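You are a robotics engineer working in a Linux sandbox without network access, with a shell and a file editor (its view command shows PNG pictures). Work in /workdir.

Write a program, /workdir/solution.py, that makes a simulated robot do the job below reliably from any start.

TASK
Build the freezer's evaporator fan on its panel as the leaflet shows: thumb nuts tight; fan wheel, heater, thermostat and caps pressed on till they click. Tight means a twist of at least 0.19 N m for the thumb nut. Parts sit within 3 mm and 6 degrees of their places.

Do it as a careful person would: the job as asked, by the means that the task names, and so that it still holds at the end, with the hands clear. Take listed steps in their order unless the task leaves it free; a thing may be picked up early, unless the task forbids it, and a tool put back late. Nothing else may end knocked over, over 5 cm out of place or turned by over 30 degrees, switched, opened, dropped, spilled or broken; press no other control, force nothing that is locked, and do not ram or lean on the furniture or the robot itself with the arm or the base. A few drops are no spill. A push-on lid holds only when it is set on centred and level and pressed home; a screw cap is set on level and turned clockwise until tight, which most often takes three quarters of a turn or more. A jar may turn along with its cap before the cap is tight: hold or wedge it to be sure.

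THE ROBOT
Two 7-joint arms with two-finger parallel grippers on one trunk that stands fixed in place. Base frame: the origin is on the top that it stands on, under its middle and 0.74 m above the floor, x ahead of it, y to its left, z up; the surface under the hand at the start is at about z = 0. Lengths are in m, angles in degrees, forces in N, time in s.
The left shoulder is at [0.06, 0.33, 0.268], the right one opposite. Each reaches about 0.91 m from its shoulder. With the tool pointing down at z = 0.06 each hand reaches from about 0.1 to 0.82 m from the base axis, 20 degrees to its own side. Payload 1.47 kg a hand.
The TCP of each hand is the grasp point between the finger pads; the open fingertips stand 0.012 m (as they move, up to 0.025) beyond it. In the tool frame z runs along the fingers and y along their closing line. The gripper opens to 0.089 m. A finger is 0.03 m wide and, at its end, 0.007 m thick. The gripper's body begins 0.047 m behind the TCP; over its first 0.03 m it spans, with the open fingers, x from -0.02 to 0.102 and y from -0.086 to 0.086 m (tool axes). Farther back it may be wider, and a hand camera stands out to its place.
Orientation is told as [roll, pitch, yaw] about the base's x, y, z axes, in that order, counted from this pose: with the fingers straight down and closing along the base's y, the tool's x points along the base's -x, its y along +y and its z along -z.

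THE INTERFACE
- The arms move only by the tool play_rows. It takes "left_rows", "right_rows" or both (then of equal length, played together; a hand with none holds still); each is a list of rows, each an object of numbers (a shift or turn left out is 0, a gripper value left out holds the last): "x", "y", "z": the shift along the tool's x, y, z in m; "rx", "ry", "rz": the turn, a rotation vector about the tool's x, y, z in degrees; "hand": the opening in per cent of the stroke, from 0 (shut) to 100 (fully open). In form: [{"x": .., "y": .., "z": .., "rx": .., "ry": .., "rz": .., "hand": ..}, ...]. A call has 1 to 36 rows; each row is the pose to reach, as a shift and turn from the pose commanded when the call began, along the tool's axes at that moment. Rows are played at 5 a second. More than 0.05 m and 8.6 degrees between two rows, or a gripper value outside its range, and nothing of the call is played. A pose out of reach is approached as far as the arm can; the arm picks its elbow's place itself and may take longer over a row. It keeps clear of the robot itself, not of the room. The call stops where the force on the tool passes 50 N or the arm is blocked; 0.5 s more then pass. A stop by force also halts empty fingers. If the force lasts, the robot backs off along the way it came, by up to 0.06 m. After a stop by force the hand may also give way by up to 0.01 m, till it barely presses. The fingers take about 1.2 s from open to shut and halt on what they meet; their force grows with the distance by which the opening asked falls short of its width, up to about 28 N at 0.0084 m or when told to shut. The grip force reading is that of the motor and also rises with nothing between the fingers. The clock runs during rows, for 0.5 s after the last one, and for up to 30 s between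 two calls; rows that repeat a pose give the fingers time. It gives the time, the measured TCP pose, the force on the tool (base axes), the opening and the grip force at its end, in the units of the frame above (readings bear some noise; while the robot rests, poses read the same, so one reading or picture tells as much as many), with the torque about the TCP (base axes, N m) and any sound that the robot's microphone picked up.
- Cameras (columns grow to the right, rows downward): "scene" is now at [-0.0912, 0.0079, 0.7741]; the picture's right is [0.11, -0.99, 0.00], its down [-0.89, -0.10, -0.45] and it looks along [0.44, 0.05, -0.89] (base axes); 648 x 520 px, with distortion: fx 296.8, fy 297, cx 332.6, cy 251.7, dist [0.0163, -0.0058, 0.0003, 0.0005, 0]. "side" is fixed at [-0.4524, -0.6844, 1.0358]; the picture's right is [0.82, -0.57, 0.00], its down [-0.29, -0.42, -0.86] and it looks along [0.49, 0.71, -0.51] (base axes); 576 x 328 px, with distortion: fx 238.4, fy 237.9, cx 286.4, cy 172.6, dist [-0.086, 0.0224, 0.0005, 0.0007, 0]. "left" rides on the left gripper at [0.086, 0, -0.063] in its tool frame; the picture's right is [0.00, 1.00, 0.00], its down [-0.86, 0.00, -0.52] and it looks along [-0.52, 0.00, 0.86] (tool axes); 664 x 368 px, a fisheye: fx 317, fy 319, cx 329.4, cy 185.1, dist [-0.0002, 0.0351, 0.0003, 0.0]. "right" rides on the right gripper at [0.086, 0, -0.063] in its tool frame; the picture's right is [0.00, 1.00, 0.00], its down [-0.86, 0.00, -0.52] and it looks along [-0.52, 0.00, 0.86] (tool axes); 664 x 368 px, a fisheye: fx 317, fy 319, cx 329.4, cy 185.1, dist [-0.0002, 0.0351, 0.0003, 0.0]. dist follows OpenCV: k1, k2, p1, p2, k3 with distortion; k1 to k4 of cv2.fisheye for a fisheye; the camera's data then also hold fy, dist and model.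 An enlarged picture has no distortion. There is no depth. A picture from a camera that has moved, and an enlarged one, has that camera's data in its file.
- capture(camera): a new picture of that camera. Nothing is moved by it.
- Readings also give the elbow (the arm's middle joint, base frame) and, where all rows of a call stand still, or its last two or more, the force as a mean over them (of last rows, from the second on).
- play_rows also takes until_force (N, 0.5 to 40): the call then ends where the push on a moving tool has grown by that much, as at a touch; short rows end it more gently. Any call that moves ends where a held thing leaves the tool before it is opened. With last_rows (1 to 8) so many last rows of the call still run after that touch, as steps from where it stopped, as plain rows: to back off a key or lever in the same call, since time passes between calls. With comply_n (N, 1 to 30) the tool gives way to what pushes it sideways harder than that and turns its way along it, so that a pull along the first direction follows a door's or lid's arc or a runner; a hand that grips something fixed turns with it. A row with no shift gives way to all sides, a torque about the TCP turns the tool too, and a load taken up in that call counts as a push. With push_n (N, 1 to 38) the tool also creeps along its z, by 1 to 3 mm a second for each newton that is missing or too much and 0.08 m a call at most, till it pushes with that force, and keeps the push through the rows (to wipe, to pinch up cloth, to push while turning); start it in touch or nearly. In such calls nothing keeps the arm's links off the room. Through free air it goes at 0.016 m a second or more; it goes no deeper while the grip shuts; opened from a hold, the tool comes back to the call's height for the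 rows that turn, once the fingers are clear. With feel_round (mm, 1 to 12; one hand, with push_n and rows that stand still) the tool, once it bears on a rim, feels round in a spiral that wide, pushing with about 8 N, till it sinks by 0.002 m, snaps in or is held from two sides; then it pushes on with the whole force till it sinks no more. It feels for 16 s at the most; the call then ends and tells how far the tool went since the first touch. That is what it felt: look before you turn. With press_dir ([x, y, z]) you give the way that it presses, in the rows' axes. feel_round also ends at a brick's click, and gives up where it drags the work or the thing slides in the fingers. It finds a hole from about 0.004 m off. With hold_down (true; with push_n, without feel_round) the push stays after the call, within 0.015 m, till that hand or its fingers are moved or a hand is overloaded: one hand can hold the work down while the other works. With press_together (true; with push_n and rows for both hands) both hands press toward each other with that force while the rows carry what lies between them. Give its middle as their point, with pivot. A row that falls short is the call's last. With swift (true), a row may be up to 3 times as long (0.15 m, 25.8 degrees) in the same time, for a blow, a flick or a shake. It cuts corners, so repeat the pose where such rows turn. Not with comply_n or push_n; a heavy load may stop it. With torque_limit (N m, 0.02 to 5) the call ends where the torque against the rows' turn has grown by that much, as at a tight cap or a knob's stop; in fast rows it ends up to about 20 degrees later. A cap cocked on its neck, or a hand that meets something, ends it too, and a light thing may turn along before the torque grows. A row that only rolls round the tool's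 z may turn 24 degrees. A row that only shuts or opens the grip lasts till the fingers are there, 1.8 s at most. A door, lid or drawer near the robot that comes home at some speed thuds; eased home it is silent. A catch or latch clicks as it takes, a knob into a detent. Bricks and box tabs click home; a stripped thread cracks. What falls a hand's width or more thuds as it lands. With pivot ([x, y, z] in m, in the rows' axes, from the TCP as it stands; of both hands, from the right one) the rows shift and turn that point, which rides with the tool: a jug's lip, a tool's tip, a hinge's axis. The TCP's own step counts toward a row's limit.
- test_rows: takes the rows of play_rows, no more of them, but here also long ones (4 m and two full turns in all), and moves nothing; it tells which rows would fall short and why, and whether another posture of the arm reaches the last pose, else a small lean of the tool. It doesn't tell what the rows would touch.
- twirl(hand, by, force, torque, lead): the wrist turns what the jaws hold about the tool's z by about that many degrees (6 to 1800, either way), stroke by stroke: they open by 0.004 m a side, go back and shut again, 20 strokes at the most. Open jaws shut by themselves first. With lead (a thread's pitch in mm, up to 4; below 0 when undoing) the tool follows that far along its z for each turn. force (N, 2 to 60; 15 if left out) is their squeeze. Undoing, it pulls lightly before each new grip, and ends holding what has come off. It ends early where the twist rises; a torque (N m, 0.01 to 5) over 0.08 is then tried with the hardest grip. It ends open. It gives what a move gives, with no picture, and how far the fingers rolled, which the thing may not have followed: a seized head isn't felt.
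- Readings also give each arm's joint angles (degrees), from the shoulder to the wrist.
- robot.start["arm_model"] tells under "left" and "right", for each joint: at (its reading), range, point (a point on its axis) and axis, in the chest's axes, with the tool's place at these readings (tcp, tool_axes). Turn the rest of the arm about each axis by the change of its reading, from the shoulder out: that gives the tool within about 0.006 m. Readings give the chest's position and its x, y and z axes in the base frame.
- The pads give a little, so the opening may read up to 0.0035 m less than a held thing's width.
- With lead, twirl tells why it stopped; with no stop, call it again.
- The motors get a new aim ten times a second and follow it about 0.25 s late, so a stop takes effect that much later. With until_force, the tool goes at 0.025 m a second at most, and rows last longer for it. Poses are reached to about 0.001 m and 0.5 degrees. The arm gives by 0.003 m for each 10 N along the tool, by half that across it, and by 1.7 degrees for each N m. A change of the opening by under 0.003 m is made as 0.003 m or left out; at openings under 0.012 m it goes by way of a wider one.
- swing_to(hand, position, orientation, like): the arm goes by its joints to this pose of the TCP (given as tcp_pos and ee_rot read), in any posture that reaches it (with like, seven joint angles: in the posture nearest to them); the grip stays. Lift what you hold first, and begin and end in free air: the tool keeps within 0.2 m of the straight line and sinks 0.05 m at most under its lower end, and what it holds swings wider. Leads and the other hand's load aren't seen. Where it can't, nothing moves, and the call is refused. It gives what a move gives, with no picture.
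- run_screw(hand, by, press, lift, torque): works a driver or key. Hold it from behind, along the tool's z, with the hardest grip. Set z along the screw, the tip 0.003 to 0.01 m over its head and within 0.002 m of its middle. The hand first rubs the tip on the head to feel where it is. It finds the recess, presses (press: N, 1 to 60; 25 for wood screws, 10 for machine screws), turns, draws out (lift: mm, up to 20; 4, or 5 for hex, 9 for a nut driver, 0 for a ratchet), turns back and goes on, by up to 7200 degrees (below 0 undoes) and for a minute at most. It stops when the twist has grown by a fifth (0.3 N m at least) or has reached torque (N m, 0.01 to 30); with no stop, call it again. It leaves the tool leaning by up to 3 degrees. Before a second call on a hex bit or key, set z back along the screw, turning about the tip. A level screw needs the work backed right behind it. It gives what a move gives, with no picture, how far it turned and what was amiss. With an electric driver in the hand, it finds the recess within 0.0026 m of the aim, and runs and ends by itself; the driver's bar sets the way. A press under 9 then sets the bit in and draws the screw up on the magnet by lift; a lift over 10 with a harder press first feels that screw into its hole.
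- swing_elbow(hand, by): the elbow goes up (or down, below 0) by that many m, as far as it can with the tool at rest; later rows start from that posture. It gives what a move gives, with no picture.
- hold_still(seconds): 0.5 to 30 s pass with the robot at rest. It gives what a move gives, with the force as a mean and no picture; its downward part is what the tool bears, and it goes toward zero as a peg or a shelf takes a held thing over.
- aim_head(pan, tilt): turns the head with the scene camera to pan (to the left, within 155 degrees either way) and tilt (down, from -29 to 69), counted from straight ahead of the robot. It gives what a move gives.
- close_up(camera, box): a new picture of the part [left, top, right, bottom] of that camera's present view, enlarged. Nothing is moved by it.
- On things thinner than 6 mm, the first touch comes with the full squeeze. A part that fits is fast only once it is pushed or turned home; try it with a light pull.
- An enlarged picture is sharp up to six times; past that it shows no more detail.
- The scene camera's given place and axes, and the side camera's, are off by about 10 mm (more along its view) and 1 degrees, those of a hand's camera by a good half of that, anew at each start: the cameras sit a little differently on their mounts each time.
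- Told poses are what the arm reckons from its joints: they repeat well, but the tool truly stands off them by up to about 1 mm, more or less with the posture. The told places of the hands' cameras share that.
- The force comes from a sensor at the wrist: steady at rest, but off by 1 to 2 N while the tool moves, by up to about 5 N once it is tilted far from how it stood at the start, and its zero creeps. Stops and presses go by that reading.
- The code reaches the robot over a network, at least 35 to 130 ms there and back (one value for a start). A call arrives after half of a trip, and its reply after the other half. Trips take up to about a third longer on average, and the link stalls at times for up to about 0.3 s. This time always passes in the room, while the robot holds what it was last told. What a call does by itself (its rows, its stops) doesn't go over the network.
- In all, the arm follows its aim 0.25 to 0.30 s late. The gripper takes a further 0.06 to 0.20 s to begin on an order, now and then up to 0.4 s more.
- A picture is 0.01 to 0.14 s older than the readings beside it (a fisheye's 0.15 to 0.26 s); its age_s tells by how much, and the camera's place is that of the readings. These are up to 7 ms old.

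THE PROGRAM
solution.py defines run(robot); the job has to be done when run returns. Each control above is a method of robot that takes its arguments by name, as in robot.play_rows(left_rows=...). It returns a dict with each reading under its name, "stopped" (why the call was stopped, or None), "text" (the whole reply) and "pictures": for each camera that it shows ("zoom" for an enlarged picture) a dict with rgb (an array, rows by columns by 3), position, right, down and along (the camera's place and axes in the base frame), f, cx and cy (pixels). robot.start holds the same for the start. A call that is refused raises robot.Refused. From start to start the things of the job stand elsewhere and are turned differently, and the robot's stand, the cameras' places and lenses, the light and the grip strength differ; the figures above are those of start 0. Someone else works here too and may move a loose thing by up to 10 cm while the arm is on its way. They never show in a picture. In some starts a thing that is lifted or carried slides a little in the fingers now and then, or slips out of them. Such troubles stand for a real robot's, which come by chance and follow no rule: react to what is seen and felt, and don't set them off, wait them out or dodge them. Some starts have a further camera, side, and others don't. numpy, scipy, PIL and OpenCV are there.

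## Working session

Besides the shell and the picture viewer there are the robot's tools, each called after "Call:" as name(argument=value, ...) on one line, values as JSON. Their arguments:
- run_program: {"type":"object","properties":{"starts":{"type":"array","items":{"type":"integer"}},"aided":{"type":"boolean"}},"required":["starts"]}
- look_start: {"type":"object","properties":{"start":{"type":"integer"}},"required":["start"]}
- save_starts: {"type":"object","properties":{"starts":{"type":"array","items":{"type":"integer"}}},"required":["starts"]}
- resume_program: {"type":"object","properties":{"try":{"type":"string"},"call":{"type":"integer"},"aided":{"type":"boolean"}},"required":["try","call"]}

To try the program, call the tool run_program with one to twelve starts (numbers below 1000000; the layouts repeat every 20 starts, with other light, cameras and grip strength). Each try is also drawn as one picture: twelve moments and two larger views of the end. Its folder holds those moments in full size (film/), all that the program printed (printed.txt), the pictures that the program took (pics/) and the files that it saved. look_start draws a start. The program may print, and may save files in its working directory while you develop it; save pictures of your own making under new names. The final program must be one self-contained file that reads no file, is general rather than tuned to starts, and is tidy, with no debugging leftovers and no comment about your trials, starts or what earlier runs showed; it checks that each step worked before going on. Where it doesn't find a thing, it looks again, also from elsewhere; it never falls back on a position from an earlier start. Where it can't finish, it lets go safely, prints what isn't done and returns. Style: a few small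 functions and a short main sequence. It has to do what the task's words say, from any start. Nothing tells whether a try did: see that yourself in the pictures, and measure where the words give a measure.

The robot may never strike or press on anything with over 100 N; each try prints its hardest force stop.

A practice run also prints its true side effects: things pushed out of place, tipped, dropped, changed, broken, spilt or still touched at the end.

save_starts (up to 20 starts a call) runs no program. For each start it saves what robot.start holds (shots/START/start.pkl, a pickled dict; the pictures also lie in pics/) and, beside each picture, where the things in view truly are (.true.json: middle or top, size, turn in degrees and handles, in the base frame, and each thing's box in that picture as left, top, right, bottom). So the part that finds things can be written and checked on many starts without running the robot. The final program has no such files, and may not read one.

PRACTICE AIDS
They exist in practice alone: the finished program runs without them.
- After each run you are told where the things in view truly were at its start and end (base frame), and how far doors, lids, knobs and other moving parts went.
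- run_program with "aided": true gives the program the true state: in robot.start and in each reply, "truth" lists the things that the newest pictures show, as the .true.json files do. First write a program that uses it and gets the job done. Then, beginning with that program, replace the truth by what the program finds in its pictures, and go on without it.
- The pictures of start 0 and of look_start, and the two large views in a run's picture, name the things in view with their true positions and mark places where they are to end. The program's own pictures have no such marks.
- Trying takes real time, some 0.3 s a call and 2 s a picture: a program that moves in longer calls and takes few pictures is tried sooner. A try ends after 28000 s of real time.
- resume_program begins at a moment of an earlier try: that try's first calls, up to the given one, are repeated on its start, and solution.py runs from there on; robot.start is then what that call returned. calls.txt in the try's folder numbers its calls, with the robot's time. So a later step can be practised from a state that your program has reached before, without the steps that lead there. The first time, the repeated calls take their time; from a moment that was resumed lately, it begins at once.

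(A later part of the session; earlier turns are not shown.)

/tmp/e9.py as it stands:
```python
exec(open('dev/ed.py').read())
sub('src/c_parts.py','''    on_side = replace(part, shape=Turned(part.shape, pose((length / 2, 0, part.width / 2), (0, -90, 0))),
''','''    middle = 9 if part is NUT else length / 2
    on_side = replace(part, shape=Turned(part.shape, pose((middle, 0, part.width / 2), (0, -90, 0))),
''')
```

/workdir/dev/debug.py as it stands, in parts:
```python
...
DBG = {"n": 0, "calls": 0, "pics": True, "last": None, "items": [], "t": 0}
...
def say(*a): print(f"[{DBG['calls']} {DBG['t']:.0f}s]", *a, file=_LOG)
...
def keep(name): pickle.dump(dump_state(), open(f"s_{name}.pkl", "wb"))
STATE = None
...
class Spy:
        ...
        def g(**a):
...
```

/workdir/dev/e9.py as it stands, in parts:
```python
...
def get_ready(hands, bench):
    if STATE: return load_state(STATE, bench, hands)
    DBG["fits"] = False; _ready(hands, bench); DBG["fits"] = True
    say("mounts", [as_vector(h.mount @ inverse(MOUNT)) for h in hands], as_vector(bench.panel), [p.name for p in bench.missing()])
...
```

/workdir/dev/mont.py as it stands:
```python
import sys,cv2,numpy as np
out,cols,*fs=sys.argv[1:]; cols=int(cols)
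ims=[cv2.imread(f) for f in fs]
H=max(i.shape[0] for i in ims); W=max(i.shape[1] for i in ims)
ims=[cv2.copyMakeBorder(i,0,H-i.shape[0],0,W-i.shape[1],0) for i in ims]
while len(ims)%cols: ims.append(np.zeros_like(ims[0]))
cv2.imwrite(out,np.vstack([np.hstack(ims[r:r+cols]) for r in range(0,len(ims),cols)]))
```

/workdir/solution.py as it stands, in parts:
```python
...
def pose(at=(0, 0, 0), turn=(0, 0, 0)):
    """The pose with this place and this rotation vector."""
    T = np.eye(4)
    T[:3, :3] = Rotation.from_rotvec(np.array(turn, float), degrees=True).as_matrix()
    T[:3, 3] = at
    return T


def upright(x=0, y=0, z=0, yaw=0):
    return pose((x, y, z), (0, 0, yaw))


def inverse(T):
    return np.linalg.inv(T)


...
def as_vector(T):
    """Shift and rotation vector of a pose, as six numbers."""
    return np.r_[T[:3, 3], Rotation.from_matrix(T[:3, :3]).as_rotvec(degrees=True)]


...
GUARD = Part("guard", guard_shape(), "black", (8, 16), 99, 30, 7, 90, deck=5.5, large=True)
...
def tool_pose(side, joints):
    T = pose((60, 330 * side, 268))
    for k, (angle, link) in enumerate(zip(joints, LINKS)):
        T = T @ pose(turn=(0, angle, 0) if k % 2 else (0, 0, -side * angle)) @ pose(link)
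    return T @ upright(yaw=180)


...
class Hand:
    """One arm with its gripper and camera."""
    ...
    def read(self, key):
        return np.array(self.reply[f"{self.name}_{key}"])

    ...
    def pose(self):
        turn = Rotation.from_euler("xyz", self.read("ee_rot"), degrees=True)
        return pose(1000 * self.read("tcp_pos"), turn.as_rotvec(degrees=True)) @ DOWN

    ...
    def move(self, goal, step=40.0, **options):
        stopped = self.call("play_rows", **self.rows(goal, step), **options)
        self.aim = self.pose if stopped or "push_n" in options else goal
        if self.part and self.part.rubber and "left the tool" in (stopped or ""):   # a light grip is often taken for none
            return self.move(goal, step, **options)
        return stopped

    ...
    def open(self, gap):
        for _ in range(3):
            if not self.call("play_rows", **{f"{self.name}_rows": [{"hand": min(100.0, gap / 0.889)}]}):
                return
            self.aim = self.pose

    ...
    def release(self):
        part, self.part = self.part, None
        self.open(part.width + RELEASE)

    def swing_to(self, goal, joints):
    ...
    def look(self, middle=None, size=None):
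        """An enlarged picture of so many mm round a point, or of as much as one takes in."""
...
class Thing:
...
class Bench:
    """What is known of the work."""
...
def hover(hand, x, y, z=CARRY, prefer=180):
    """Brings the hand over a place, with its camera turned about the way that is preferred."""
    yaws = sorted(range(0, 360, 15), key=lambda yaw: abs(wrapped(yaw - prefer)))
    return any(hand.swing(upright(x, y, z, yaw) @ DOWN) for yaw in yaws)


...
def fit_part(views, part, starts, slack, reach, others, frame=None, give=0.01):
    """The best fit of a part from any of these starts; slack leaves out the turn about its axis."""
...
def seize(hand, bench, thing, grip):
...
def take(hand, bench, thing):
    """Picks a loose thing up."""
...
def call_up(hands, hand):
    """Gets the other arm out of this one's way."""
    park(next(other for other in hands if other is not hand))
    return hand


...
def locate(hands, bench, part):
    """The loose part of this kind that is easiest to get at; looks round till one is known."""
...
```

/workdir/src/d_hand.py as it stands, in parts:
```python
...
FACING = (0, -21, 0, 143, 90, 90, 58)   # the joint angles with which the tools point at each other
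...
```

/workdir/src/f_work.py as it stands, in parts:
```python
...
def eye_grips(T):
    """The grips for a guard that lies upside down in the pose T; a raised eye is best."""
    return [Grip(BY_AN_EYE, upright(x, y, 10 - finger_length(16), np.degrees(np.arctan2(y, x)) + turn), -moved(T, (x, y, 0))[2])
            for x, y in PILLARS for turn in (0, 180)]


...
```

```bash
cd /workdir; cat dev/e9.py dev/e11.py dev/res.py dev/mk.sh dev/lg.sh; cat src/b_vision.py
```

```text
_run, _ready, _step, _seated, _print, _loose, _slide = run, get_ready, do_step, measure_seated, print, fit_loose, slide_on
def print(*a, **k):
    if "file" not in k: say("PRINT", *a); a = (f"[{DBG['calls']}]",) + a
    _print(*a, **k)
def get_ready(hands, bench):
    if STATE: return load_state(STATE, bench, hands)
    DBG["fits"] = False; _ready(hands, bench); DBG["fits"] = True
    say("mounts", [as_vector(h.mount @ inverse(MOUNT)) for h in hands], as_vector(bench.panel), [p.name for p in bench.missing()])
def do_step(hands, bench, step):
    k = [i for i, s in enumerate(STEPS) if s is step][0]
    if k < len(bench.done) or k >= LAST: return
    say("=====", k, step.part.name); keep(k); _step(hands, bench, step)
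def measure_seated(hand, bench, step, seat, *a):
    off = _seated(hand, bench, step, seat, *a)
    if off is None: return say("SEATED", step.part.name, "none")
    c = (inverse(bench.panel @ seat) @ hand.pose)[:3, :3]
    say("SEATED", step.part.name, as_vector(off), "tool", c.T @ off[:3, 3]); return off
def slide_on(hand, bench, step, seat):
    try: _slide(hand, bench, step, seat)
    finally: hand.part and say("HEIGHT", step.part.name, round(height(hand, bench) - seat[2, 3], 2))
_sightings = sightings
def sightings(view, bench, part, tiles):
    was, DBG["fits"] = DBG.get("fits", True), False
    seen = list(_sightings(view, bench, part, tiles)); DBG["fits"] = was
    if seen: say("SEEN", part.name, "tilt", part.tilt, *[f"{s:.0f}@{np.round(t.pose[:3, 3])}" for s, t in seen[:6]])
    return seen
_arrive = arrive
def arrive(hand, goals, solids, *a):
    k = _arrive(hand, goals, solids, *a); say("CROWD", round(crowding(*goals[k][:2], solids)), "dislike", round(goals[k][2]), "lean", round(180 - tilt_of(goals[k][0]))); return k
LAST = 20
_fl = fit_loose
def fit_loose(*a, **k):
    was, DBG["fits"] = DBG.get("fits", True), False
    f = _fl(*a, **k); DBG["fits"] = was
    if was and f and apart(a[0].camera, f.pose) < 215: say("   fit", a[2].part.name + "~" * bool(a[2].part.tilt), f"{f.share:.2f}/{f.count}", as_vector(f.pose), "tilt", round(tilt_of(f.pose)))
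    return f
def run(robot):
    try: _run(Spy(robot))
    except Exception as e:
        import traceback; say("CRASH", traceback.format_exc()); _print("CRASH", repr(e)[:150])
    finally: _flush(); say("END", f"cpu {time.process_time():.0f}")

# practice only: lets parts fall at random moments of the carry
RNG = np.random.default_rng()
DROPS = {}
def plan_drops():
    ks = [k for k in range(20) if RNG.random() < CHANCE.get(STEPS[k].part.name, SMALL)]
    DROPS.update({k: str(RNG.choice(["lift", "path", "over", "high", "low"], p=MOMENTS if k != 15 else [0, .55, .3, .1, .05])) for k in ks}); _print("DROPS", DROPS); say("DROPS", DROPS)
CHANCE, SMALL, MOMENTS = {"motor": .1, "strap": .1, "spacer": .3, "bush": .3, "thumb nut": .9, "fan wheel": .1, "thermostat": .5, "heater": .2, "guard": .2}, .15, [.85, .06, .03, .03, .03]
def let_fall(hand, bench, when):
    k = len(bench.done)
    if DROPS.get(k) != when: return
    del DROPS[k]; part, hand.part = hand.part, None; bench.upset.add(part.name)
    say("DROP", k, part.name, when, as_vector(inverse(bench.panel) @ hand.pose @ hand.held)); hand.open(part.width + 3)
    hand.robot.hold_still(seconds=0.5); hand.part = part; hand.grip(part); keep(f"{k}d")
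_arr, _mh = arrive_over_seat, measure_held
def arrive_over_seat(hand, bench, step):
    if hand.part and DROPS.get(len(bench.done)) == "lift":
        back = hand.aim; hand.lift(-RNG.uniform(0, 130)); let_fall(hand, bench, "lift"); hand.move(back)
    start = hand.pose; seat = _arr(hand, bench, step)
    if hand.part:
        if DROPS.get(len(bench.done)) == "path":
            T = hand.aim.copy(); f = RNG.uniform(0.05, 0.55); T[:2, 3] += f * (start - T)[:2, 3]; back = hand.aim; hand.move(T)
            let_fall(hand, bench, "path"); hand.move(back)
        let_fall(hand, bench, "over")
    return seat
def measure_held(hand, bench):
    step = STEPS[len(bench.done)]; above = height(hand, bench) - max(step.entry, step.shaft)
    if hand.part is step.part and above < 35: let_fall(hand, bench, "high" if above > 15 else "low")
    return _mh(hand, bench)
_ready2 = get_ready
def get_ready(hands, bench):
    _ready2(hands, bench)
    if not STATE or REPLAN: plan_drops()
REPLAN = False
_listen, _survey = Hand.listen, survey
def listen(self, reply):
    t = reply.get("truth")
    if t: DBG["truth"] = t["things"] if isinstance(t, dict) else t
    return _listen(self, reply)
Hand.listen = listen
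def survey(hand, bench):
    _survey(hand, bench); k = len(bench.done)
    if k < 20 and STEPS[k].part.name in bench.upset:
        say("TRUTH", *[f"{[round(1000 * c) for c in t['centre']]}/{t['tilt']}" for t in DBG.get("truth", []) if STEPS[k].part.name.split()[-1] in str(t.get("name", ""))])
_step2 = do_step
def do_step(hands, bench, step):
    try: _step2(hands, bench, step)
    except Trouble as e:
        k = len(bench.done); print("FAILED", k, e)
        if k < 6 or k == 15 or any(h.part for h in hands): raise
        bench.done.append(step); bench.loose = [t for t in bench.loose if t.part.name != step.part.name]
import sys,pickle,base64,zlib,subprocess
f,*exp=sys.argv[1:]
s=pickle.load(open(f,'rb')); s=s.get('state',s)
subprocess.run(['sh','dev/mk.sh',*exp])
open('solution.py','a').write('\nSTATE = pickle.loads(zlib.decompress(base64.b64decode(%r)))\n'%base64.b64encode(zlib.compress(pickle.dumps(s))))
print('call',s['calls'],'done',s['done'])
cd /workdir; cat src/[a-z]_*.py dev/debug.py "$@" > solution.py
#!/bin/sh
# lg.sh run from to : compact log between call numbers
awk -v a=$2 -v b=$3 '{n=substr($1,2)+0; if(n>=a&&n<=b) print}' /workdir/runs/$1/log.txt | sed 's/  */ /g; s/play_rows //; s/ [0-9]*s\]/]/; s/\[ /[/g; s/{.until_force.: \([0-9]*\)}/uf\1/; s/stopped in row \([0-9]*\) ([a-z]* hand):/r\1/; s/PANEL_DETAILS/P/; s/left //; s/right //' | cut -c1-${4:-150}


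# ---------------------------------------------------------------- solid models

class Shape:
    """Upright cylinders (x, y, r, z0, z1; with a top radius after them, cones) and boxes
    (x0, x1, y0, y1, z0, z1), with further edges that are circles (x, y, r, z), lines (from, to), wire hoops
    (r, z, wire radius) or rods (from, to, wire radius). Bulk is cylinders and boxes that only hide and obstruct."""

    def __init__(self, cylinders=(), boxes=(), circles=(), lines=(), hoops=(), rods=(), bulk=()):
        self.cones = [(*c, c[2])[:6] for c in cylinders]
        self.cylinders = [(x, y, min(r0, r1), z0, z1) for x, y, r0, z0, z1, r1 in self.cones]
        self.cylinders += [b for b in bulk if len(b) == 5]
        self.boxes = list(boxes) + [b for b in bulk if len(b) == 6]
        self.extents = np.reshape(self.boxes + [(x - r, x + r, y - r, y + r, z0, z1) for x, y, r, z0, z1 in self.cylinders], (-1, 3, 2))
        self.circles, self.hoops, self.rods = list(circles), list(hoops), list(rods)
        for x, y, r0, z0, z1, r1 in self.cones:
            self.circles += [(x, y, r0, z0), (x, y, r1, z1)]
        self.lines = list(lines)
        for x0, x1, y0, y1, z0, z1 in boxes:
            ring = [(x0, y0), (x1, y0), (x1, y1), (x0, y1)]
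            for a, b in zip(ring, ring[1:] + ring[:1]):
                self.lines += [((*a, z0), (*b, z0)), ((*a, z1), (*b, z1)), ((*a, z0), (*a, z1))]

    def edges(self, eye, step):
        """Points along the edges and outlines seen from eye, with the edges' directions."""
        lines, points, directions = list(self.lines), [], []
        for x, y, r0, z0, z1, r1 in self.cones:
            grazing = (r0 + (r1 - r0) * (eye[2] - z0) / (z1 - z0)) / max(np.hypot(eye[0] - x, eye[1] - y), 0.01)
            for side in (-1, 1) if abs(grazing) < 1 else ():
                a = np.arctan2(eye[1] - y, eye[0] - x) + side * np.arccos(grazing)
                lines.append([(x + r * np.cos(a), y + r * np.sin(a), z) for r, z in ((r0, z0), (r1, z1))])
        for a, b, wire in self.rods:
            across = wire * unit(np.cross(np.subtract(b, a), eye - a))
            lines += [(a + across, b + across), (a - across, b - across)]
        for a, b in np.array(lines, float).reshape(-1, 2, 3):
            n = int(np.linalg.norm(b - a) / step + 0.37) + 1
            points.append(a + np.outer((np.arange(n) + 0.5) / n, b - a))
            directions.append(np.tile(unit(b - a), (n, 1)))
        wires = [(0, 0, r, z, side * wire) for r, z, wire in self.hoops for side in (-1, 1)]
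        for x, y, r, z, wire in [(*circle, 0) for circle in self.circles] + wires:
            a = np.linspace(0, 2 * np.pi, int(6.3 * r / step) + 6, endpoint=False)
            ring = np.c_[x + r * np.cos(a), y + r * np.sin(a), np.full_like(a, z)]
            directions.append(np.c_[-np.sin(a), np.cos(a), np.zeros_like(a)])
            points.append(ring + wire * unit(np.cross(directions[-1], eye - ring)) if wire else ring)
        return np.vstack(points), np.vstack(directions)

    def hides(self, points, eye, grow):
        """Which points lie behind a solid, grown by so much all round."""
        ray = eye - points
        ray[np.abs(ray) < 1e-6] = 1e-6
        hidden = np.zeros(len(points), bool)
        for box in self.boxes:
            low, high = np.array(box[::2]) - grow, np.array(box[1::2]) + grow
            t0, t1 = (low - points) / ray, (high - points) / ray
            hidden |= np.minimum(np.maximum(t0, t1).min(1), 1) > np.maximum(np.minimum(t0, t1).max(1), 0)
        flat = (ray[:, :2] ** 2).sum(1)
        for x, y, r, z0, z1 in self.cylinders:
            offset = points[:, :2] - (x, y)
            mid = -(offset * ray[:, :2]).sum(1) / flat
            half = np.sqrt(np.maximum(mid ** 2 - ((offset ** 2).sum(1) - (r + grow) ** 2) / flat, 0))
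            t0, t1 = (z0 - grow - points[:, 2]) / ray[:, 2], (z1 + grow - points[:, 2]) / ray[:, 2]
            enter = np.maximum(np.maximum(mid - half, np.minimum(t0, t1)), 0)
            hidden |= np.minimum(np.minimum(mid + half, np.maximum(t0, t1)), 1) > enter
        return hidden

    def distances(self, points):
        """How near the points come to each of its solids (below 0: inside it), unless they all keep well away."""
        for axis, (low, high) in enumerate(zip(self.extents.min((0, 2)), self.extents.max((0, 2)))):
            points = points[(low - 15 < points[:, axis]) & (points[:, axis] < high + 15)]
        if not len(points):
            return [15]
        gaps = [np.maximum(np.array(b[::2]) - points, points - np.array(b[1::2])) for b in self.boxes]
        gaps += [np.c_[np.hypot(points[:, 0] - x, points[:, 1] - y) - r,
                       np.maximum(z0 - points[:, 2], points[:, 2] - z1)] for x, y, r, z0, z1 in self.cylinders]
        gaps += [np.c_[np.hypot(np.hypot(points[:, 0], points[:, 1]) - r, points[:, 2] - z) - wire] for r, z, wire in self.hoops]
        for a, b, wire in self.rods:
            along, offset = np.subtract(b, a), points - a
            offset -= np.outer(np.clip(offset @ along / (along @ along), 0, 1), along)
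            gaps.append(np.c_[np.linalg.norm(offset, axis=1) - wire])
        return np.array([(np.linalg.norm(np.maximum(gap, 0), axis=1) + np.minimum(gap.max(1), 0)).min() for gap in gaps])


class Turned:
    """A shape as it is when put in the pose T."""

    def __init__(self, shape, T):
        self.shape, self.T, self.back = shape, T, inverse(T)

    def edges(self, eye, step):
        points, directions = self.shape.edges(moved(self.back, eye), step)
        return moved(self.T, points), directions @ self.T[:3, :3].T

    def hides(self, points, eye, grow):
        return self.shape.hides(moved(self.back, points), moved(self.back, eye), grow)

    def distances(self, points):
        return self.shape.distances(moved(self.back, points))


def distances(points, solids):
    """How near the points come to each solid of these (shape, pose) pairs."""
    return np.concatenate([shape.distances(moved(inverse(place), points)) for shape, place in solids])


# ---------------------------------------------------------------- pictures

Fit = namedtuple("Fit", "pose share count")


def merit(found):
    """Edge points that were found speak for a fit, those that weren't against it."""
    return found.count * (found.share - 0.3)


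class View:
    """An undistorted picture, the camera's pose, and the (shape, pose) pairs that block its sight."""

    def __init__(self, picture, camera, blockers=()):
        self.rgb = picture["rgb"].astype(np.float32)
        self.lens = np.array([[picture["f"], 0, picture["cx"]], [0, picture["f"], picture["cy"]], [0, 0, 1]])
        self.camera, self.blockers, self.maps = camera, list(blockers), {}
        smooth = cv2.GaussianBlur(16 * np.sqrt(self.rgb + 8), (0, 0), 1.1)
        self.slopes = [cv2.Sobel(smooth, -1, dx, 1 - dx, scale=1 / 8) for dx in (1, 0)]
        self.grain = max(0.25, float(np.median(np.linalg.norm(self.slopes[0], axis=2))))

    def project(self, points):
        seen = moved(inverse(self.camera), points) @ self.lens.T
        return seen[:, :2] / np.maximum(seen[:, 2:], 1), seen[:, 2]

    def on_level(self, pixels, z):
        """The points at this height that these pixels show."""
        rays = np.c_[pixels, np.ones(len(pixels))] @ (self.camera[:3, :3] @ inverse(self.lens)).T
        return self.camera[:3, 3] + rays * (z - self.camera[2, 3]) / np.minimum(rays[:, 2:], -0.01)

    def shows(self, points, others=(), grow=0.6):
        pixels, depth = self.project(points)
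        shown = (depth > 20) & (pixels > 4).all(1) & (pixels < np.array(self.rgb.shape[1::-1]) - 5).all(1)
        for shape, T in [*self.blockers, *others]:
            if shown.any():
                back = inverse(T)
                shown[shown] = ~shape.hides(moved(back, points[shown]), moved(back, self.camera[:3, 3]), grow)
        return shown

    def edges(self, shape, T, step, others=()):
        """The shape's visible edge points: base frame places, pixels, and normals in the picture."""
        eye = moved(inverse(T), self.camera[:3, 3])
        points, directions = shape.edges(eye, step)
        open_ = ~shape.hides(points, eye, -0.2)
        points, directions = moved(T, points[open_]), directions[open_] @ T[:3, :3].T
        shown = self.shows(points, others)
        points, directions = points[shown], directions[shown]
        pixels = self.project(points)[0]
        along = unit(self.project(points + 0.1 * directions)[0] - pixels)
        return points, pixels, np.c_[-along[:, 1], along[:, 0]]

    def nearest_edges(self, pixels, normals, reach):
        """For each pixel: how far along its normal the likeliest edge lies, and how strong it is."""
        steps = np.arange(-np.ceil(reach) - 1, np.ceil(reach) + 2)
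        along = np.c_[normals[:, 1], -normals[:, 0]]
        spots = pixels[:, None] + steps[None, :, None] * normals[:, None]
        sx, sy = (sum(sample(s, spots + k * along[:, None]) for k in (-1.5, 0, 1.5)) / 3 for s in self.slopes)
        nx, ny = normals[:, 0, None, None], normals[:, 1, None, None]
        across = np.linalg.norm(sx * nx + sy * ny, axis=2)
        strength = (across - 1.5 * np.linalg.norm(sx * ny - sy * nx, axis=2))[:, 1:-1] / self.grain
        peak = (across[:, 1:-1] >= across[:, :-2]) & (across[:, 1:-1] > across[:, 2:]) & (strength > 2)
        worth = peak * np.log1p(np.maximum(strength, 0)) * np.exp(-0.7 * (steps[1:-1] / reach) ** 2)
        rows, best = np.arange(len(pixels)), worth.argmax(1)
        a, b, c = (across[rows, best + k] for k in range(3))
        offset = steps[best + 1] + np.clip(0.5 * (a - c) / np.minimum(a - 2 * b + c, -1e-6), -0.5, 0.5)
        return offset, strength[rows, best] * peak[rows, best]

    def edge_maps(self, width):
        """For each of twelve directions, a picture of where such edges are, spread by width pixels."""
        if width not in self.maps:
            self.maps[width] = []
            for a in np.arange(12) * np.pi / 12:
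                c, s = float(np.cos(a)), float(np.sin(a))
                across = np.linalg.norm(self.slopes[0] * c + self.slopes[1] * s, axis=2)
                along = np.linalg.norm(self.slopes[1] * c - self.slopes[0] * s, axis=2)
                edge = np.clip(((across - 2 * along) / self.grain - 1.5) / 5, 0, 1)
                self.maps[width].append(cv2.blur(cv2.dilate(edge, np.ones((width, width), np.uint8)), (width, width)))
        return self.maps[width]

    def colour(self, points):
        return np.median(sample(self.rgb, self.project(points)[0][None])[0], axis=0)


def sample(image, pixels):
    return cv2.remap(image, pixels.astype(np.float32), None, cv2.INTER_LINEAR)


def fit(views, shape, start, slack, reach=3.0, others=(), frame=None, give=0.01):
    """Moves a shape from the pose start till its edges lie on those of the pictures.

    slack is how far it may well shift along and turn about the axes of frame (six numbers), give by how
    many per cent it may be squashed along that frame's y, and reach how far edges are looked for at first.
    share tells how much of the outline was found."""
    frame = pose(start[:3, 3]) if frame is None else frame
    change, prior = np.zeros(7), np.diag(1 / np.square([*slack, give]))
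    for narrowing in (1, 1, 0.7, 0.5, 0.35, 0.25, 0.15, 0.1, 0, 0):
        T = frame @ pose(change[:3], change[3:6]) @ np.diag([1, 1 + change[6] / 100, 1, 1]) @ inverse(frame) @ start
        slopes, errors, weights, hits = [], [], [], []
        for view in views:
            scale = view.lens[0, 0] / apart(view.camera, T)
            points, pixels, normals = view.edges(shape, T, 6 / scale, others)
            if len(points) < 4:
                continue
            span = max(2.5, reach * scale * narrowing)
            offset, strength = view.nearest_edges(pixels, normals, span)
            shifts = [((view.project(points + 0.01 * axis)[0] - pixels) * normals).sum(1) / 0.01 for axis in frame[:3, :3].T]
            pull, local = np.array(shifts).T, moved(inverse(frame), points)
            slopes.append(np.c_[pull, np.radians(np.cross(local, pull)), pull[:, 1] * local[:, 1] / 100])
            errors.append(offset)
            weights.append(np.minimum(strength / 8, 1) / (1 + (offset / (0.35 * span)) ** 2) / (0.6 * span) ** 2)
            hits.append((strength > 0) & (np.abs(offset) < max(1.3, 0.3 * scale)))
        if not slopes:
            return Fit(start, 0.0, 0)
        J, e, w, hit = np.vstack(slopes), np.concatenate(errors), np.concatenate(weights), np.concatenate(hits)
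        change += np.linalg.solve(J.T @ (J * w[:, None]) + prior, J.T @ (w * e) - prior @ change)
        change[6] = np.clip(change[6], -40, 5)
    return Fit(frame @ pose(change[:3], change[3:6]) @ inverse(frame) @ start, float(hit.mean()), len(hit))


def search(view, shape, stance, middle, radius, yaws, cell, others=(), most=4):
    """Slides a shape, held in the pose stance, over the table; returns the best (score, pose) pairs."""
    scale = view.lens[0, 0] / apart(view.camera, upright(*middle) @ stance)
    maps = view.edge_maps(2 * int(max(1, 0.7 * cell * scale)) + 1)
    n = int(radius / cell) + 1
    camera = view.lens @ inverse(view.camera)[:3]
    best, best_yaw = np.zeros((2, 2 * n + 1, 2 * n + 1), np.float32)
    for yaw in yaws:
        T = upright(*middle, 0, yaw) @ stance
        eye = moved(inverse(T), view.camera[:3, 3])
        points, directions = shape.edges(eye, max(2, cell))
        keep = np.flatnonzero(~shape.hides(points, eye, -0.2))
        for other, place in others:
            keep = keep[~other.hides(moved(inverse(place), points[keep]), moved(inverse(place), eye), 0)]
        keep = keep[np.linspace(0, len(keep) - 1, min(len(keep), 120)).astype(int)]
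        points = moved(T, points[keep])
        along = view.project(points + 0.1 * directions[keep] @ T[:3, :3].T)[0] - view.project(points)[0]
        bins = np.round(np.arctan2(along[:, 0], -along[:, 1]) / np.pi * 12).astype(int) % 12
        score, warp = np.zeros_like(best), np.c_[camera[:, :2] * cell, np.zeros(3)]
        for warp[:, 2], b in zip((points - (n * cell, n * cell, 0)) @ camera[:, :3].T + camera[:, 3], bins):
            score += cv2.warpPerspective(maps[b], warp, score.shape, flags=cv2.WARP_INVERSE_MAP)
        score /= len(points)
        best_yaw[score > best] = yaw
        best = np.maximum(best, score)
    rows, cols = np.nonzero((best >= cv2.dilate(best, np.ones((7, 7), np.uint8))) & (best > 0.2))
    order = np.argsort(-best[rows, cols])[:most]
    return [(best[r, c], upright(middle[0] + (c - n) * cell, middle[1] + (r - n) * cell, 0, best_yaw[r, c]) @ stance)
            for r, c in zip(rows[order], cols[order])]
```

```bash
cd /workdir; cat dev/debug.py; ls runs | tail -40; ls runs/050_start26 | head -60; cat dev/e10.py
```

```text
# ================================================================ development hooks
import re, pickle, base64, zlib, os
np.set_printoptions(precision=2, suppress=True, linewidth=220)
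DBG = {"n": 0, "calls": 0, "pics": True, "last": None, "items": [], "t": 0}
_LOG = open("log.txt", "w", buffering=1)
def say(*a): print(f"[{DBG['calls']} {DBG['t']:.0f}s]", *a, file=_LOG)
def _name(shape):
    for k, v in globals().items():
        if v is shape or (isinstance(v, Part) and v.shape is shape): return k
    return "?"
def _flush():
    v = DBG["last"]
    if v is None or not DBG["pics"]: return
    im = np.ascontiguousarray(v.rgb[..., ::-1].astype(np.uint8)); raw = im.copy()
    for shape, T, others, share in DBG["items"]:
        P, px, n = v.edges(shape, T, 5 * apart(v.camera, T) / v.lens[0, 0], others)
        if not len(P): continue
        off, st = v.nearest_edges(px, n, 2.5)
        for p, o, t in zip(px, off, st):
            cv2.circle(im, tuple(np.round(p * 16).astype(int)), 14, ((0, 255, 0) if share > .45 else (255, 200, 0)) if t > 0 and abs(o) < 1.3 else (0, 0, 255), -1, cv2.LINE_AA, 4)
    cv2.putText(im, v.tag, (5, 18), 0, .6, (0, 255, 255), 2)
    cv2.imwrite(f"v{v.tag}.jpg", im, [1, 88])
    pickle.dump(dict(png=cv2.imencode(".jpg", raw, [1, 97])[1], lens=v.lens, camera=v.camera, tool=v.tool, gap=v.gap, state=v.state), open(f"v{v.tag}.pkl", "wb"))
    DBG["last"], DBG["items"] = None, []
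_look, _fit = Hand.look, fit
def look(self, *a, **k):
    _flush(); v = _look(self, *a, **k); DBG["n"] += 1
    v.tag, v.tool, v.gap, v.state = f"{DBG['calls']:04d}", self.pose, self.gap, dump_state(); DBG["last"] = v; return v
Hand.look = look
def fit(views, shape, start, slack, reach=3.0, others=(), frame=None, give=0.01):
    f = _fit(views, shape, start, slack, reach, others, frame, give)
    if views[-1] is DBG["last"]:
        DBG["items"] = [i for i in DBG["items"] if not (apart(i[1], f.pose) < 12 and (i[0] is shape or i[0] is PANEL))] + [(shape, f.pose, list(others), f.share)]
    if DBG.get("fits", True) and shape is PANEL_DETAILS:
        (_name(shape) in ("PANEL_DETAILS",) or apart(views[-1].camera, start) < 215) and say("   fit", _name(shape), f"{f.share:.2f}/{f.count}", as_vector(f.pose), "d", np.r_[f.pose[:3, 3] - start[:3, 3], as_vector(f.pose @ inverse(start))[3:]])
    return f
_fit_part = fit_part
def fit_part(views, part, starts, *a, **k):
    f = DBG['lastfit'] = _fit_part(views, part, starts, *a, **k); start = starts[len(starts) // 2 if len(starts) > 20 else 0]
    if views[-1] is DBG["last"]: DBG["items"] = [i for i in DBG["items"] if not (apart(i[1], f.pose) < 15 and i[0] is part.shape)] + [(part.shape, f.pose, list(a[2]), f.share)]
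    if DBG.get("fits", True) and apart(views[-1].camera, start) < 215:
        say("   fit", part.name + "~" * (_name(part.shape) == "?"), f"{f.share:.2f}/{f.count}", as_vector(f.pose), "d", np.r_[f.pose[:3, 3] - start[:3, 3], as_vector(f.pose @ inverse(start))[3:]])
    return f
def _pack(v):
    if isinstance(v, Fit): return ("FIT", list(v))
    if isinstance(v, Part):
        if v is PARTS[v.name]: return ("PART", _name(v.shape))
        return ("VARIANT2", (_name(PARTS[v.name].shape), v.tilt, dict(centre=v.centre, width=v.width, shifts=v.shifts, turns=v.turns, tips=v.tips, lean=v.lean)))
    if isinstance(v, Thing): return ("THING", _pack(vars(v)))
    if isinstance(v, Step): return ("STEP", [i for i, s in enumerate(STEPS) if s is v][0])
    if isinstance(v, list): return [_pack(x) for x in v]
    if isinstance(v, dict): return {k: _pack(x) for k, x in v.items() if k not in ("robot", "reply", "other", "bumps")}
    return v
def _unpack(v):
    if isinstance(v, tuple) and len(v) == 2 and isinstance(v[0], str) and v[0] == "VARIANT2": return replace(tipped(globals()[v[1][0]], v[1][1]) if v[1][1] else globals()[v[1][0]], **v[1][2])
    if isinstance(v, tuple) and len(v) == 2 and isinstance(v[0], str) and v[0] == "VARIANT": return replace(tipped(globals()[v[1][0]], {0: 90, 1: 180}.get(v[1][1], v[1][1])), **v[1][2])
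    if isinstance(v, tuple) and len(v) == 2 and isinstance(v[0], str):
        return Fit(*v[1][:3]) if v[0] == "FIT" else globals()[v[1]] if v[0] == "PART" else STEPS[v[1]] if v[0] == "STEP" else Thing(**{k: x for k, x in _unpack(v[1]).items() if k != 'tries'})
    if isinstance(v, list): return [_unpack(x) for x in v]
    if isinstance(v, dict): return {k: _unpack(x) for k, x in v.items()}
    return v
def dump_state():
    if "bench" not in DBG: return None
    return dict(bench=_pack(vars(DBG["bench"])), hands=[_pack(vars(h)) for h in DBG["hands"]], calls=DBG["calls"], done=len(DBG["bench"].done))
def load_state(s, b, hs):
    vars(b).update(_unpack(s["bench"])); b.bumps = []
    for h, d in zip(hs, s["hands"]): vars(h).update(_unpack(d))
    DBG["calls"] = s["calls"]
def keep(name): pickle.dump(dump_state(), open(f"s_{name}.pkl", "wb"))
STATE = None
_hinit, _binit = Hand.__init__, Bench.__init__
def hinit(self, *a):
    _hinit(self, *a); DBG.setdefault("hands", []).append(self)
def binit(self, *a):
    _binit(self, *a); DBG["bench"] = self
Hand.__init__, Bench.__init__ = hinit, binit
class Spy:
    def __init__(s, r): s.r, s.start, s.Refused = r, r.start, r.Refused
    def __getattr__(s, k):
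        f = getattr(s.r, k)
        def g(**a):
            DBG["calls"] += 1
            try: r = f(**a)
            except s.r.Refused as e:
                say("REFUSED", k, {x: y for x, y in a.items() if "rows" not in x and x != "like"}, str(e)[:200]); raise
            DBG["t"] = r.get("time", DBG["t"])
            h = a.get("hand") or ("left" if "left_rows" in a else "right")
            extra = [l.split("; the commanded")[0].replace("the force on the tool changed by as much as was asked", "TOUCH") for l in r["text"].split("\n") if not re.match(r"(stops so far|time|left_|right_|chest|head|left joints|right joints)", l)]
            if k == "test_rows":
                if "short" in r["text"]: say("test", r["text"][:200])
            elif k not in ("close_up", "capture") and (DBG.get("moves", True) or extra):
                say(k, h, {x: y for x, y in a.items() if "rows" not in x and x not in ("like", "hand", "position", "orientation")} or "", np.array(r[h + "_tcp_pos"]) * 1000, r[h + "_ee_rot"], "F", r[h + "_contact_force"], "gap", round(r[h + "_finger_gap"] * 1000, 1),
                    np.round(r[h + "_joint angles"]).astype(int) if k == "swing_to" else "", *extra)
            return r
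        return g
044_start12
044_start13
044_start14
044_start15
044_start16
044_start17
045_start11
046_start12
047_start14
048_start17
049_start18
049_start19
049_start20
049_start21
049_start22
049_start23
049_start24
049_start25
050_start26
050_start27
050_start28
050_start29
050_start30
050_start31
050_start32
050_start33
051_start27
052_start84
052_start85
052_start86
052_start87
052_start88
052_start89
052_start90
052_start91
052_start92
052_start93
052_start94
052_start95
053_start28
calls.txt
film
film.png
log.txt
pics
printed.txt
s_0.pkl
s_1.pkl
s_10.pkl
s_11.pkl
s_12.pkl
s_13.pkl
s_14.pkl
s_14d.pkl
s_15.pkl
s_16.pkl
s_17.pkl
s_18.pkl
s_19.pkl
s_2.pkl
s_3.pkl
s_4.pkl
s_5.pkl
s_6.pkl
s_7.pkl
s_8.pkl
s_9.pkl
solution.py
v0003.jpg
v0003.pkl
v0005.jpg
v0005.pkl
v0007.jpg
v0007.pkl
v0009.jpg
v0009.pkl
v0011.jpg
v0011.pkl
v0013.jpg
v0013.pkl
v0016.jpg
v0016.pkl
v0018.jpg
v0018.pkl
v0020.jpg
v0020.pkl
v0022.jpg
v0022.pkl
v0024.jpg
v0024.pkl
v0027.jpg
v0027.pkl
v0030.jpg
v0030.pkl
v0033.jpg
v0033.pkl
v0042.jpg
v0042.pkl
v0045.jpg
v0045.pkl

PLAN = [(0, 160, 45), (3, 190, 0), (2, 130, 55), (6, 130, 55), (16, 130, 45), (9, 130, 55), (11, 130, 55)]
def experiment(robot):
    hands, bench = [Hand(robot, "left"), Hand(robot, "right")], Bench()
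    get_ready(hands, bench)
    for k, z, lean in PLAN:
        step = STEPS[k]; part = step.part; say("=====", k, part.name); keep(k)
        try:
            for _ in range(3):
                thing = locate(hands, bench, part); hand = call_up(hands, min(hands, key=lambda h: h.reach(thing.pose)))
                try: take(hand, bench, thing); break
                except Setback as s: print(part.name, s); clear(hand, bench); survey(hand, bench)
            before = list(bench.loose)
            T = hand.pose; hand.move(raised(T, z - T[2, 3]) @ pose(turn=(0, -lean, 0)))
            hand.part = None; hand.open(part.width + 10); withdraw(hand); hover(hand, *T[:2, 3])
            bench.upset.add(part.name); survey(hand, bench); keep(f"{k}d")
            for go in range(8):
                for x, y, yaw in sorted(LOOKOUTS, key=lambda place: hands[place[1] < 100].parked):
                    if part in bench.missing() and hover(call_up(hands, hands[y < 100]), x, y, CARRY, yaw): survey(hands[y < 100], bench)
                new = [t for t in bench.known(part) if t not in before]
                print("EXP", part.name, go, [(t.part.lean, t.part.period, np.round(t.pose[:3, 3]).tolist(), round(tilt_of(t.pose))) for t in new])
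                if not new: break
                thing = max(new, key=lambda t: t.part is not part); hand = call_up(hands, min(hands, key=lambda h: h.reach(thing.pose)))
                if thing.part is part:
                    if part.large:
                        try: take(hand, bench, thing); put_down(hand, bench)
                        except Setback as s: print(part.name, s); clear(hand, bench); survey(hand, bench); continue
                    break
                attempt(hand, bench, step, thing)
        except Trouble as t: print("EXP trouble", t); [clear(h, bench) for h in hands]
    for h in hands: park(h)
_run = experiment
```

```bash
cd /workdir; cp -r src dev/src_v14a; cat > dev/e12.py <<'EOF'

# practice only: lays the guard upside down, then tries to get it back
def shots(robot, tag):
    for cam in ("scene", "side"):
        try: cv2.imwrite(f"x{DBG['calls']:04d}_{tag}_{cam}.jpg", robot.capture(camera=cam)["pictures"][cam]["rgb"][..., ::-1])
        except Exception: pass
def overturn(robot, hands, bench):
    thing = locate(hands, bench, GUARD); origin = thing.pose.copy()
    hand = call_up(hands, min(hands, key=lambda h: h.reach(thing.pose)))
    take(hand, bench, thing); other = hands[hand.side > 0]
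    for h in (hand, other):
        say("facing", hover(h, 400, 220 * h.side, 400), h.swing_to(tool_pose(h.side, FACING), FACING))
    shots(robot, "facing")
    thing = Thing(GUARD, hand.pose @ hand.held)
    grip = max(eye_grips(thing.pose), key=lambda g: (thing.pose @ g.pose)[:3, 0] @ other.aim[:3, 0] - (inverse(g.pose))[0, 3] / 200)
    other.open(25)
    for back in (110, 40):
        other.move(thing.pose @ grip.pose @ upright(z=-back), 20, until_force=6)
        view = other.look()
        for reach in (8, 5, 3):
            thing.pose, share, _ = fit_part([view], GUARD, [thing.pose], (6, 6, 8, 8, 8), reach, [])
        say("share", share, as_vector(inverse(hand.pose @ hand.held) @ thing.pose))
    seize(other, bench, thing, grip); hand.release(); other.move(other.aim @ upright(z=-120), 20)
    shots(robot, "passed"); other.look()
    hover(other, 400, 220 * other.side, 400); shots(robot, "hanging"); other.look()
    say("held", as_vector(inverse(other.held) @ fit_part([other.look()], GUARD, [other.pose @ other.held], (6, 6, 8, 8, 8), 6, []).pose))
    keep("hang")
    return other, origin
def experiment(robot):
    hands, bench = [Hand(robot, "left"), Hand(robot, "right")], Bench()
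    get_ready(hands, bench)
    if not STATE: other, origin = overturn(robot, hands, bench)
_run = experiment
EOF
sh dev/mk.sh dev/e9.py dev/e12.py; python3 -c "import ast;ast.parse(open('solution.py').read())"
```

```text
(no output)
```

Call:
run_program(starts=[0])

```text
start 0: the program ran to its end; ended at 133 s after 60 calls; force stops 0; side effects: fan guard is still touched; picture: runs/054_start0/film.png
truly, at the start (base frame, m): fan panel middle [0.262, 0.03, 0.073], turned 167.0 degrees; motor bush middle [0.341, 0.46, 0.011], turned -89.0 degrees; motor bush middle [0.343, 0.402, 0.011], turned -89.0 degrees; fan motor middle [0.379, 0.318, 0.053], turned -89.0 degrees; long spacer middle [0.401, 0.463, 0.032], turned -89.0 degrees; long spacer middle [0.403, 0.408, 0.032], turned -89.0 degrees; motor strap middle [0.234, 0.339, 0.009], turned -89.0 degrees; fan guard middle [0.426, -0.24, 0.012], turned -90.0 degrees; red grommet middle [0.41, -0.338, 0.01], turned 13.0 degrees; red grommet middle [0.311, -0.341, 0.01], turned -90.0 degrees; red grommet middle [0.238, -0.292, 0.01], turned 40.0 degrees; red grommet middle [0.249, -0.36, 0.01], turned 146.0 degrees; thumb nut middle [0.283, 0.455, 0.011], turned -89.0 degrees; thumb nut middle [0.227, 0.454, 0.011], turned -89.0 degrees; evaporator fan wheel middle [0.27, -0.214, 0.019], turned -90.0 degrees; push cap middle [0.288, 0.37, 0.014], turned -89.0 degrees
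truly, at the end (base frame, m): fan panel middle [0.262, 0.03, 0.073], turned 167.0 degrees; motor bush middle [0.341, 0.46, 0.011], turned -89.0 degrees; motor bush middle [0.343, 0.402, 0.011], turned -89.0 degrees; fan motor middle [0.379, 0.318, 0.053], turned -89.0 degrees; long spacer middle [0.401, 0.463, 0.032], turned -89.0 degrees; long spacer middle [0.403, 0.408, 0.032], turned -89.0 degrees; motor strap middle [0.234, 0.339, 0.009], turned -89.0 degrees; fan guard middle [0.404, 0.255, 0.298], turned 90.0 degrees; red grommet middle [0.41, -0.338, 0.01], turned 13.0 degrees; red grommet middle [0.311, -0.341, 0.01], turned -90.0 degrees; red grommet middle [0.238, -0.292, 0.01], turned 40.0 degrees; red grommet middle [0.249, -0.36, 0.01], turned 146.0 degrees; thumb nut middle [0.283, 0.455, 0.011], turned -89.0 degrees; thumb nut middle [0.227, 0.454, 0.011], turned -89.0 degrees; evaporator fan wheel middle [0.27, -0.214, 0.019], turned -90.0 degrees; push cap middle [0.288, 0.37, 0.014], turned -89.0 degrees
solution.py:1782: UserWarning: Gimbal lock detected. Setting third angle to zero since it is not possible to uniquely determine all angles.
  if not STATE: other, origin = overturn(robot, hands, bench)
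```

```bash
cd /workdir; sh dev/lg.sh 054_start0 30 100 190; ls runs/054_start0/x*; python3 dev/mont.py viz/a.png 3 runs/054_start0/x*.jpg
```

```text
[30] [425.9 -239.8 76.1] [0.0, 0.0, -179.7] F [0.0, 0.1, -0.1] gap 39.3 
[31] fit guard 0.67/1068 [426.47 -239.93 5.08 -0.05 0.09 0.23] tilt 0
[32] uf6 [426.7 -239.6 37. ] [-0.1, 0.0, -179.7] F [-0.4, -0.2, -0.2] gap 39.3 
[33] [426.6 -239.6 36.9] [0.0, 0.0, -179.7] F [-0.7, -0.4, 0.2] gap 30.7 
[35] fit guard 0.65/1225 [426.52 -239.4 4.52 0. 0.17 0.18] d [0.06 0.53 -0.55 0.05 0.08 -0.05]
[36] uf9 [426.8 -239.6 56.4] [-0.1, 0.0, -179.7] F [-0.3, 0.1, -0.9] gap 30.7 
[37] [426.5 -239.6 245. ] [-0.1, 0.0, -179.7] F [-0.4, 0.1, -1.0] gap 30.7 
[38] swing_to [400.6 -220.5 400.7] [-0.1, 0.1, -179.7] F [-0.1, 0.3, -0.9] gap 30.7 [17 -22 1 110 0 92 17]
[39] swing_to [399.8 -83.1 404. ] [69.1, -89.9, 21.1] F [-0.1, 0.1, -0.8] gap 30.7 [2 -21 -2 143 90 89 58]
[39] facing True True
[40] swing_to [399.8 219.5 400.4] [-0.2, 0.2, 180.0] F [0.2, 0.3, 0.3] gap 88.9 [17 -22 1 110 0 92 18]
[41] swing_to [399.7 83.1 403.7] [-169.7, -90.0, 79.4] F [0.7, 0.9, 0.7] gap 88.9 [1 -21 0 143 90 90 58]
[41] facing True True
[44] [399.6 83. 404.3] [-103.7, -90.0, 13.8] F [0.4, 0.8, 0.4] gap 25.2 
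[45] uf6 [463.1 74.2 339.8] [89.7, -45.1, -179.7] F [0.7, 1.1, 0.3] gap 25.2 
[46] share 0.7182866556836903 [-0.31 1.02 -1.32 0.11 -0.72 -0.44]
[47] uf6 [463.6 4.9 338.4] [90.9, -45.8, 179.4] F [0.6, 1.2, 0.6] gap 25.2 
[48] fit guard 0.72/507 [400.03 -50.08 405.21 68.55 69.53 -69.87] d [-0.88 -0.69 0.84 0.17 0.02 0.05]
[48] fit guard 0.73/507 [400. -50.12 405.25 68.53 69.52 -69.89] d [-0.03 -0.04 0.04 -0.02 0.01 -0. ]
[48] fit guard 0.72/507 [399.98 -50.15 405.28 68.52 69.52 -69.9 ] d [-0.02 -0.03 0.03 -0.01 0.01 -0. ]
[48] share 0.7218934911242604 [-1.22 0.09 -0.57 0.06 -0.58 -0.47]
[49] uf6 [463.4 -35.9 340.4] [91.0, -45.8, 179.4] F [0.3, 0.5, 0.5] gap 25.2 
[50] [463.3 -35.9 340.4] [91.0, -45.8, 179.4] F [0.3, 0.7, 0.6] gap 15.6 
[51] [399.9 -82.9 404.2] [37.6, -90.0, 52.7] F [-0.1, 0.2, 0.0] gap 35.6 
[52] [462.4 84.9 338.9] [90.9, -45.7, 179.4] F [0.6, 0.5, 0.4] gap 16.1 
[56] swing_to [400.1 220.3 399.9] [0.0, -0.2, -179.9] F [0.2, 0.2, -0.4] gap 14.8 [17 -21 0 110 0 92 18]
[60] fit guard 0.16/164 [306.43 220.55 383.91 166.05 68.66 -2.54] d [-3.07 0.09 -1.4 -1.05 1.38 -0.05]
[60] held [123.87 436.44 369.75 126.75 126.32 -1.86]
[60] END cpu 39
runs/054_start0/x0041_facing_scene.jpg
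runs/054_start0/x0042_facing_side.jpg
runs/054_start0/x0052_passed_scene.jpg
runs/054_start0/x0053_passed_side.jpg
runs/054_start0/x0056_hanging_scene.jpg
runs/054_start0/x0057_hanging_side.jpg
```

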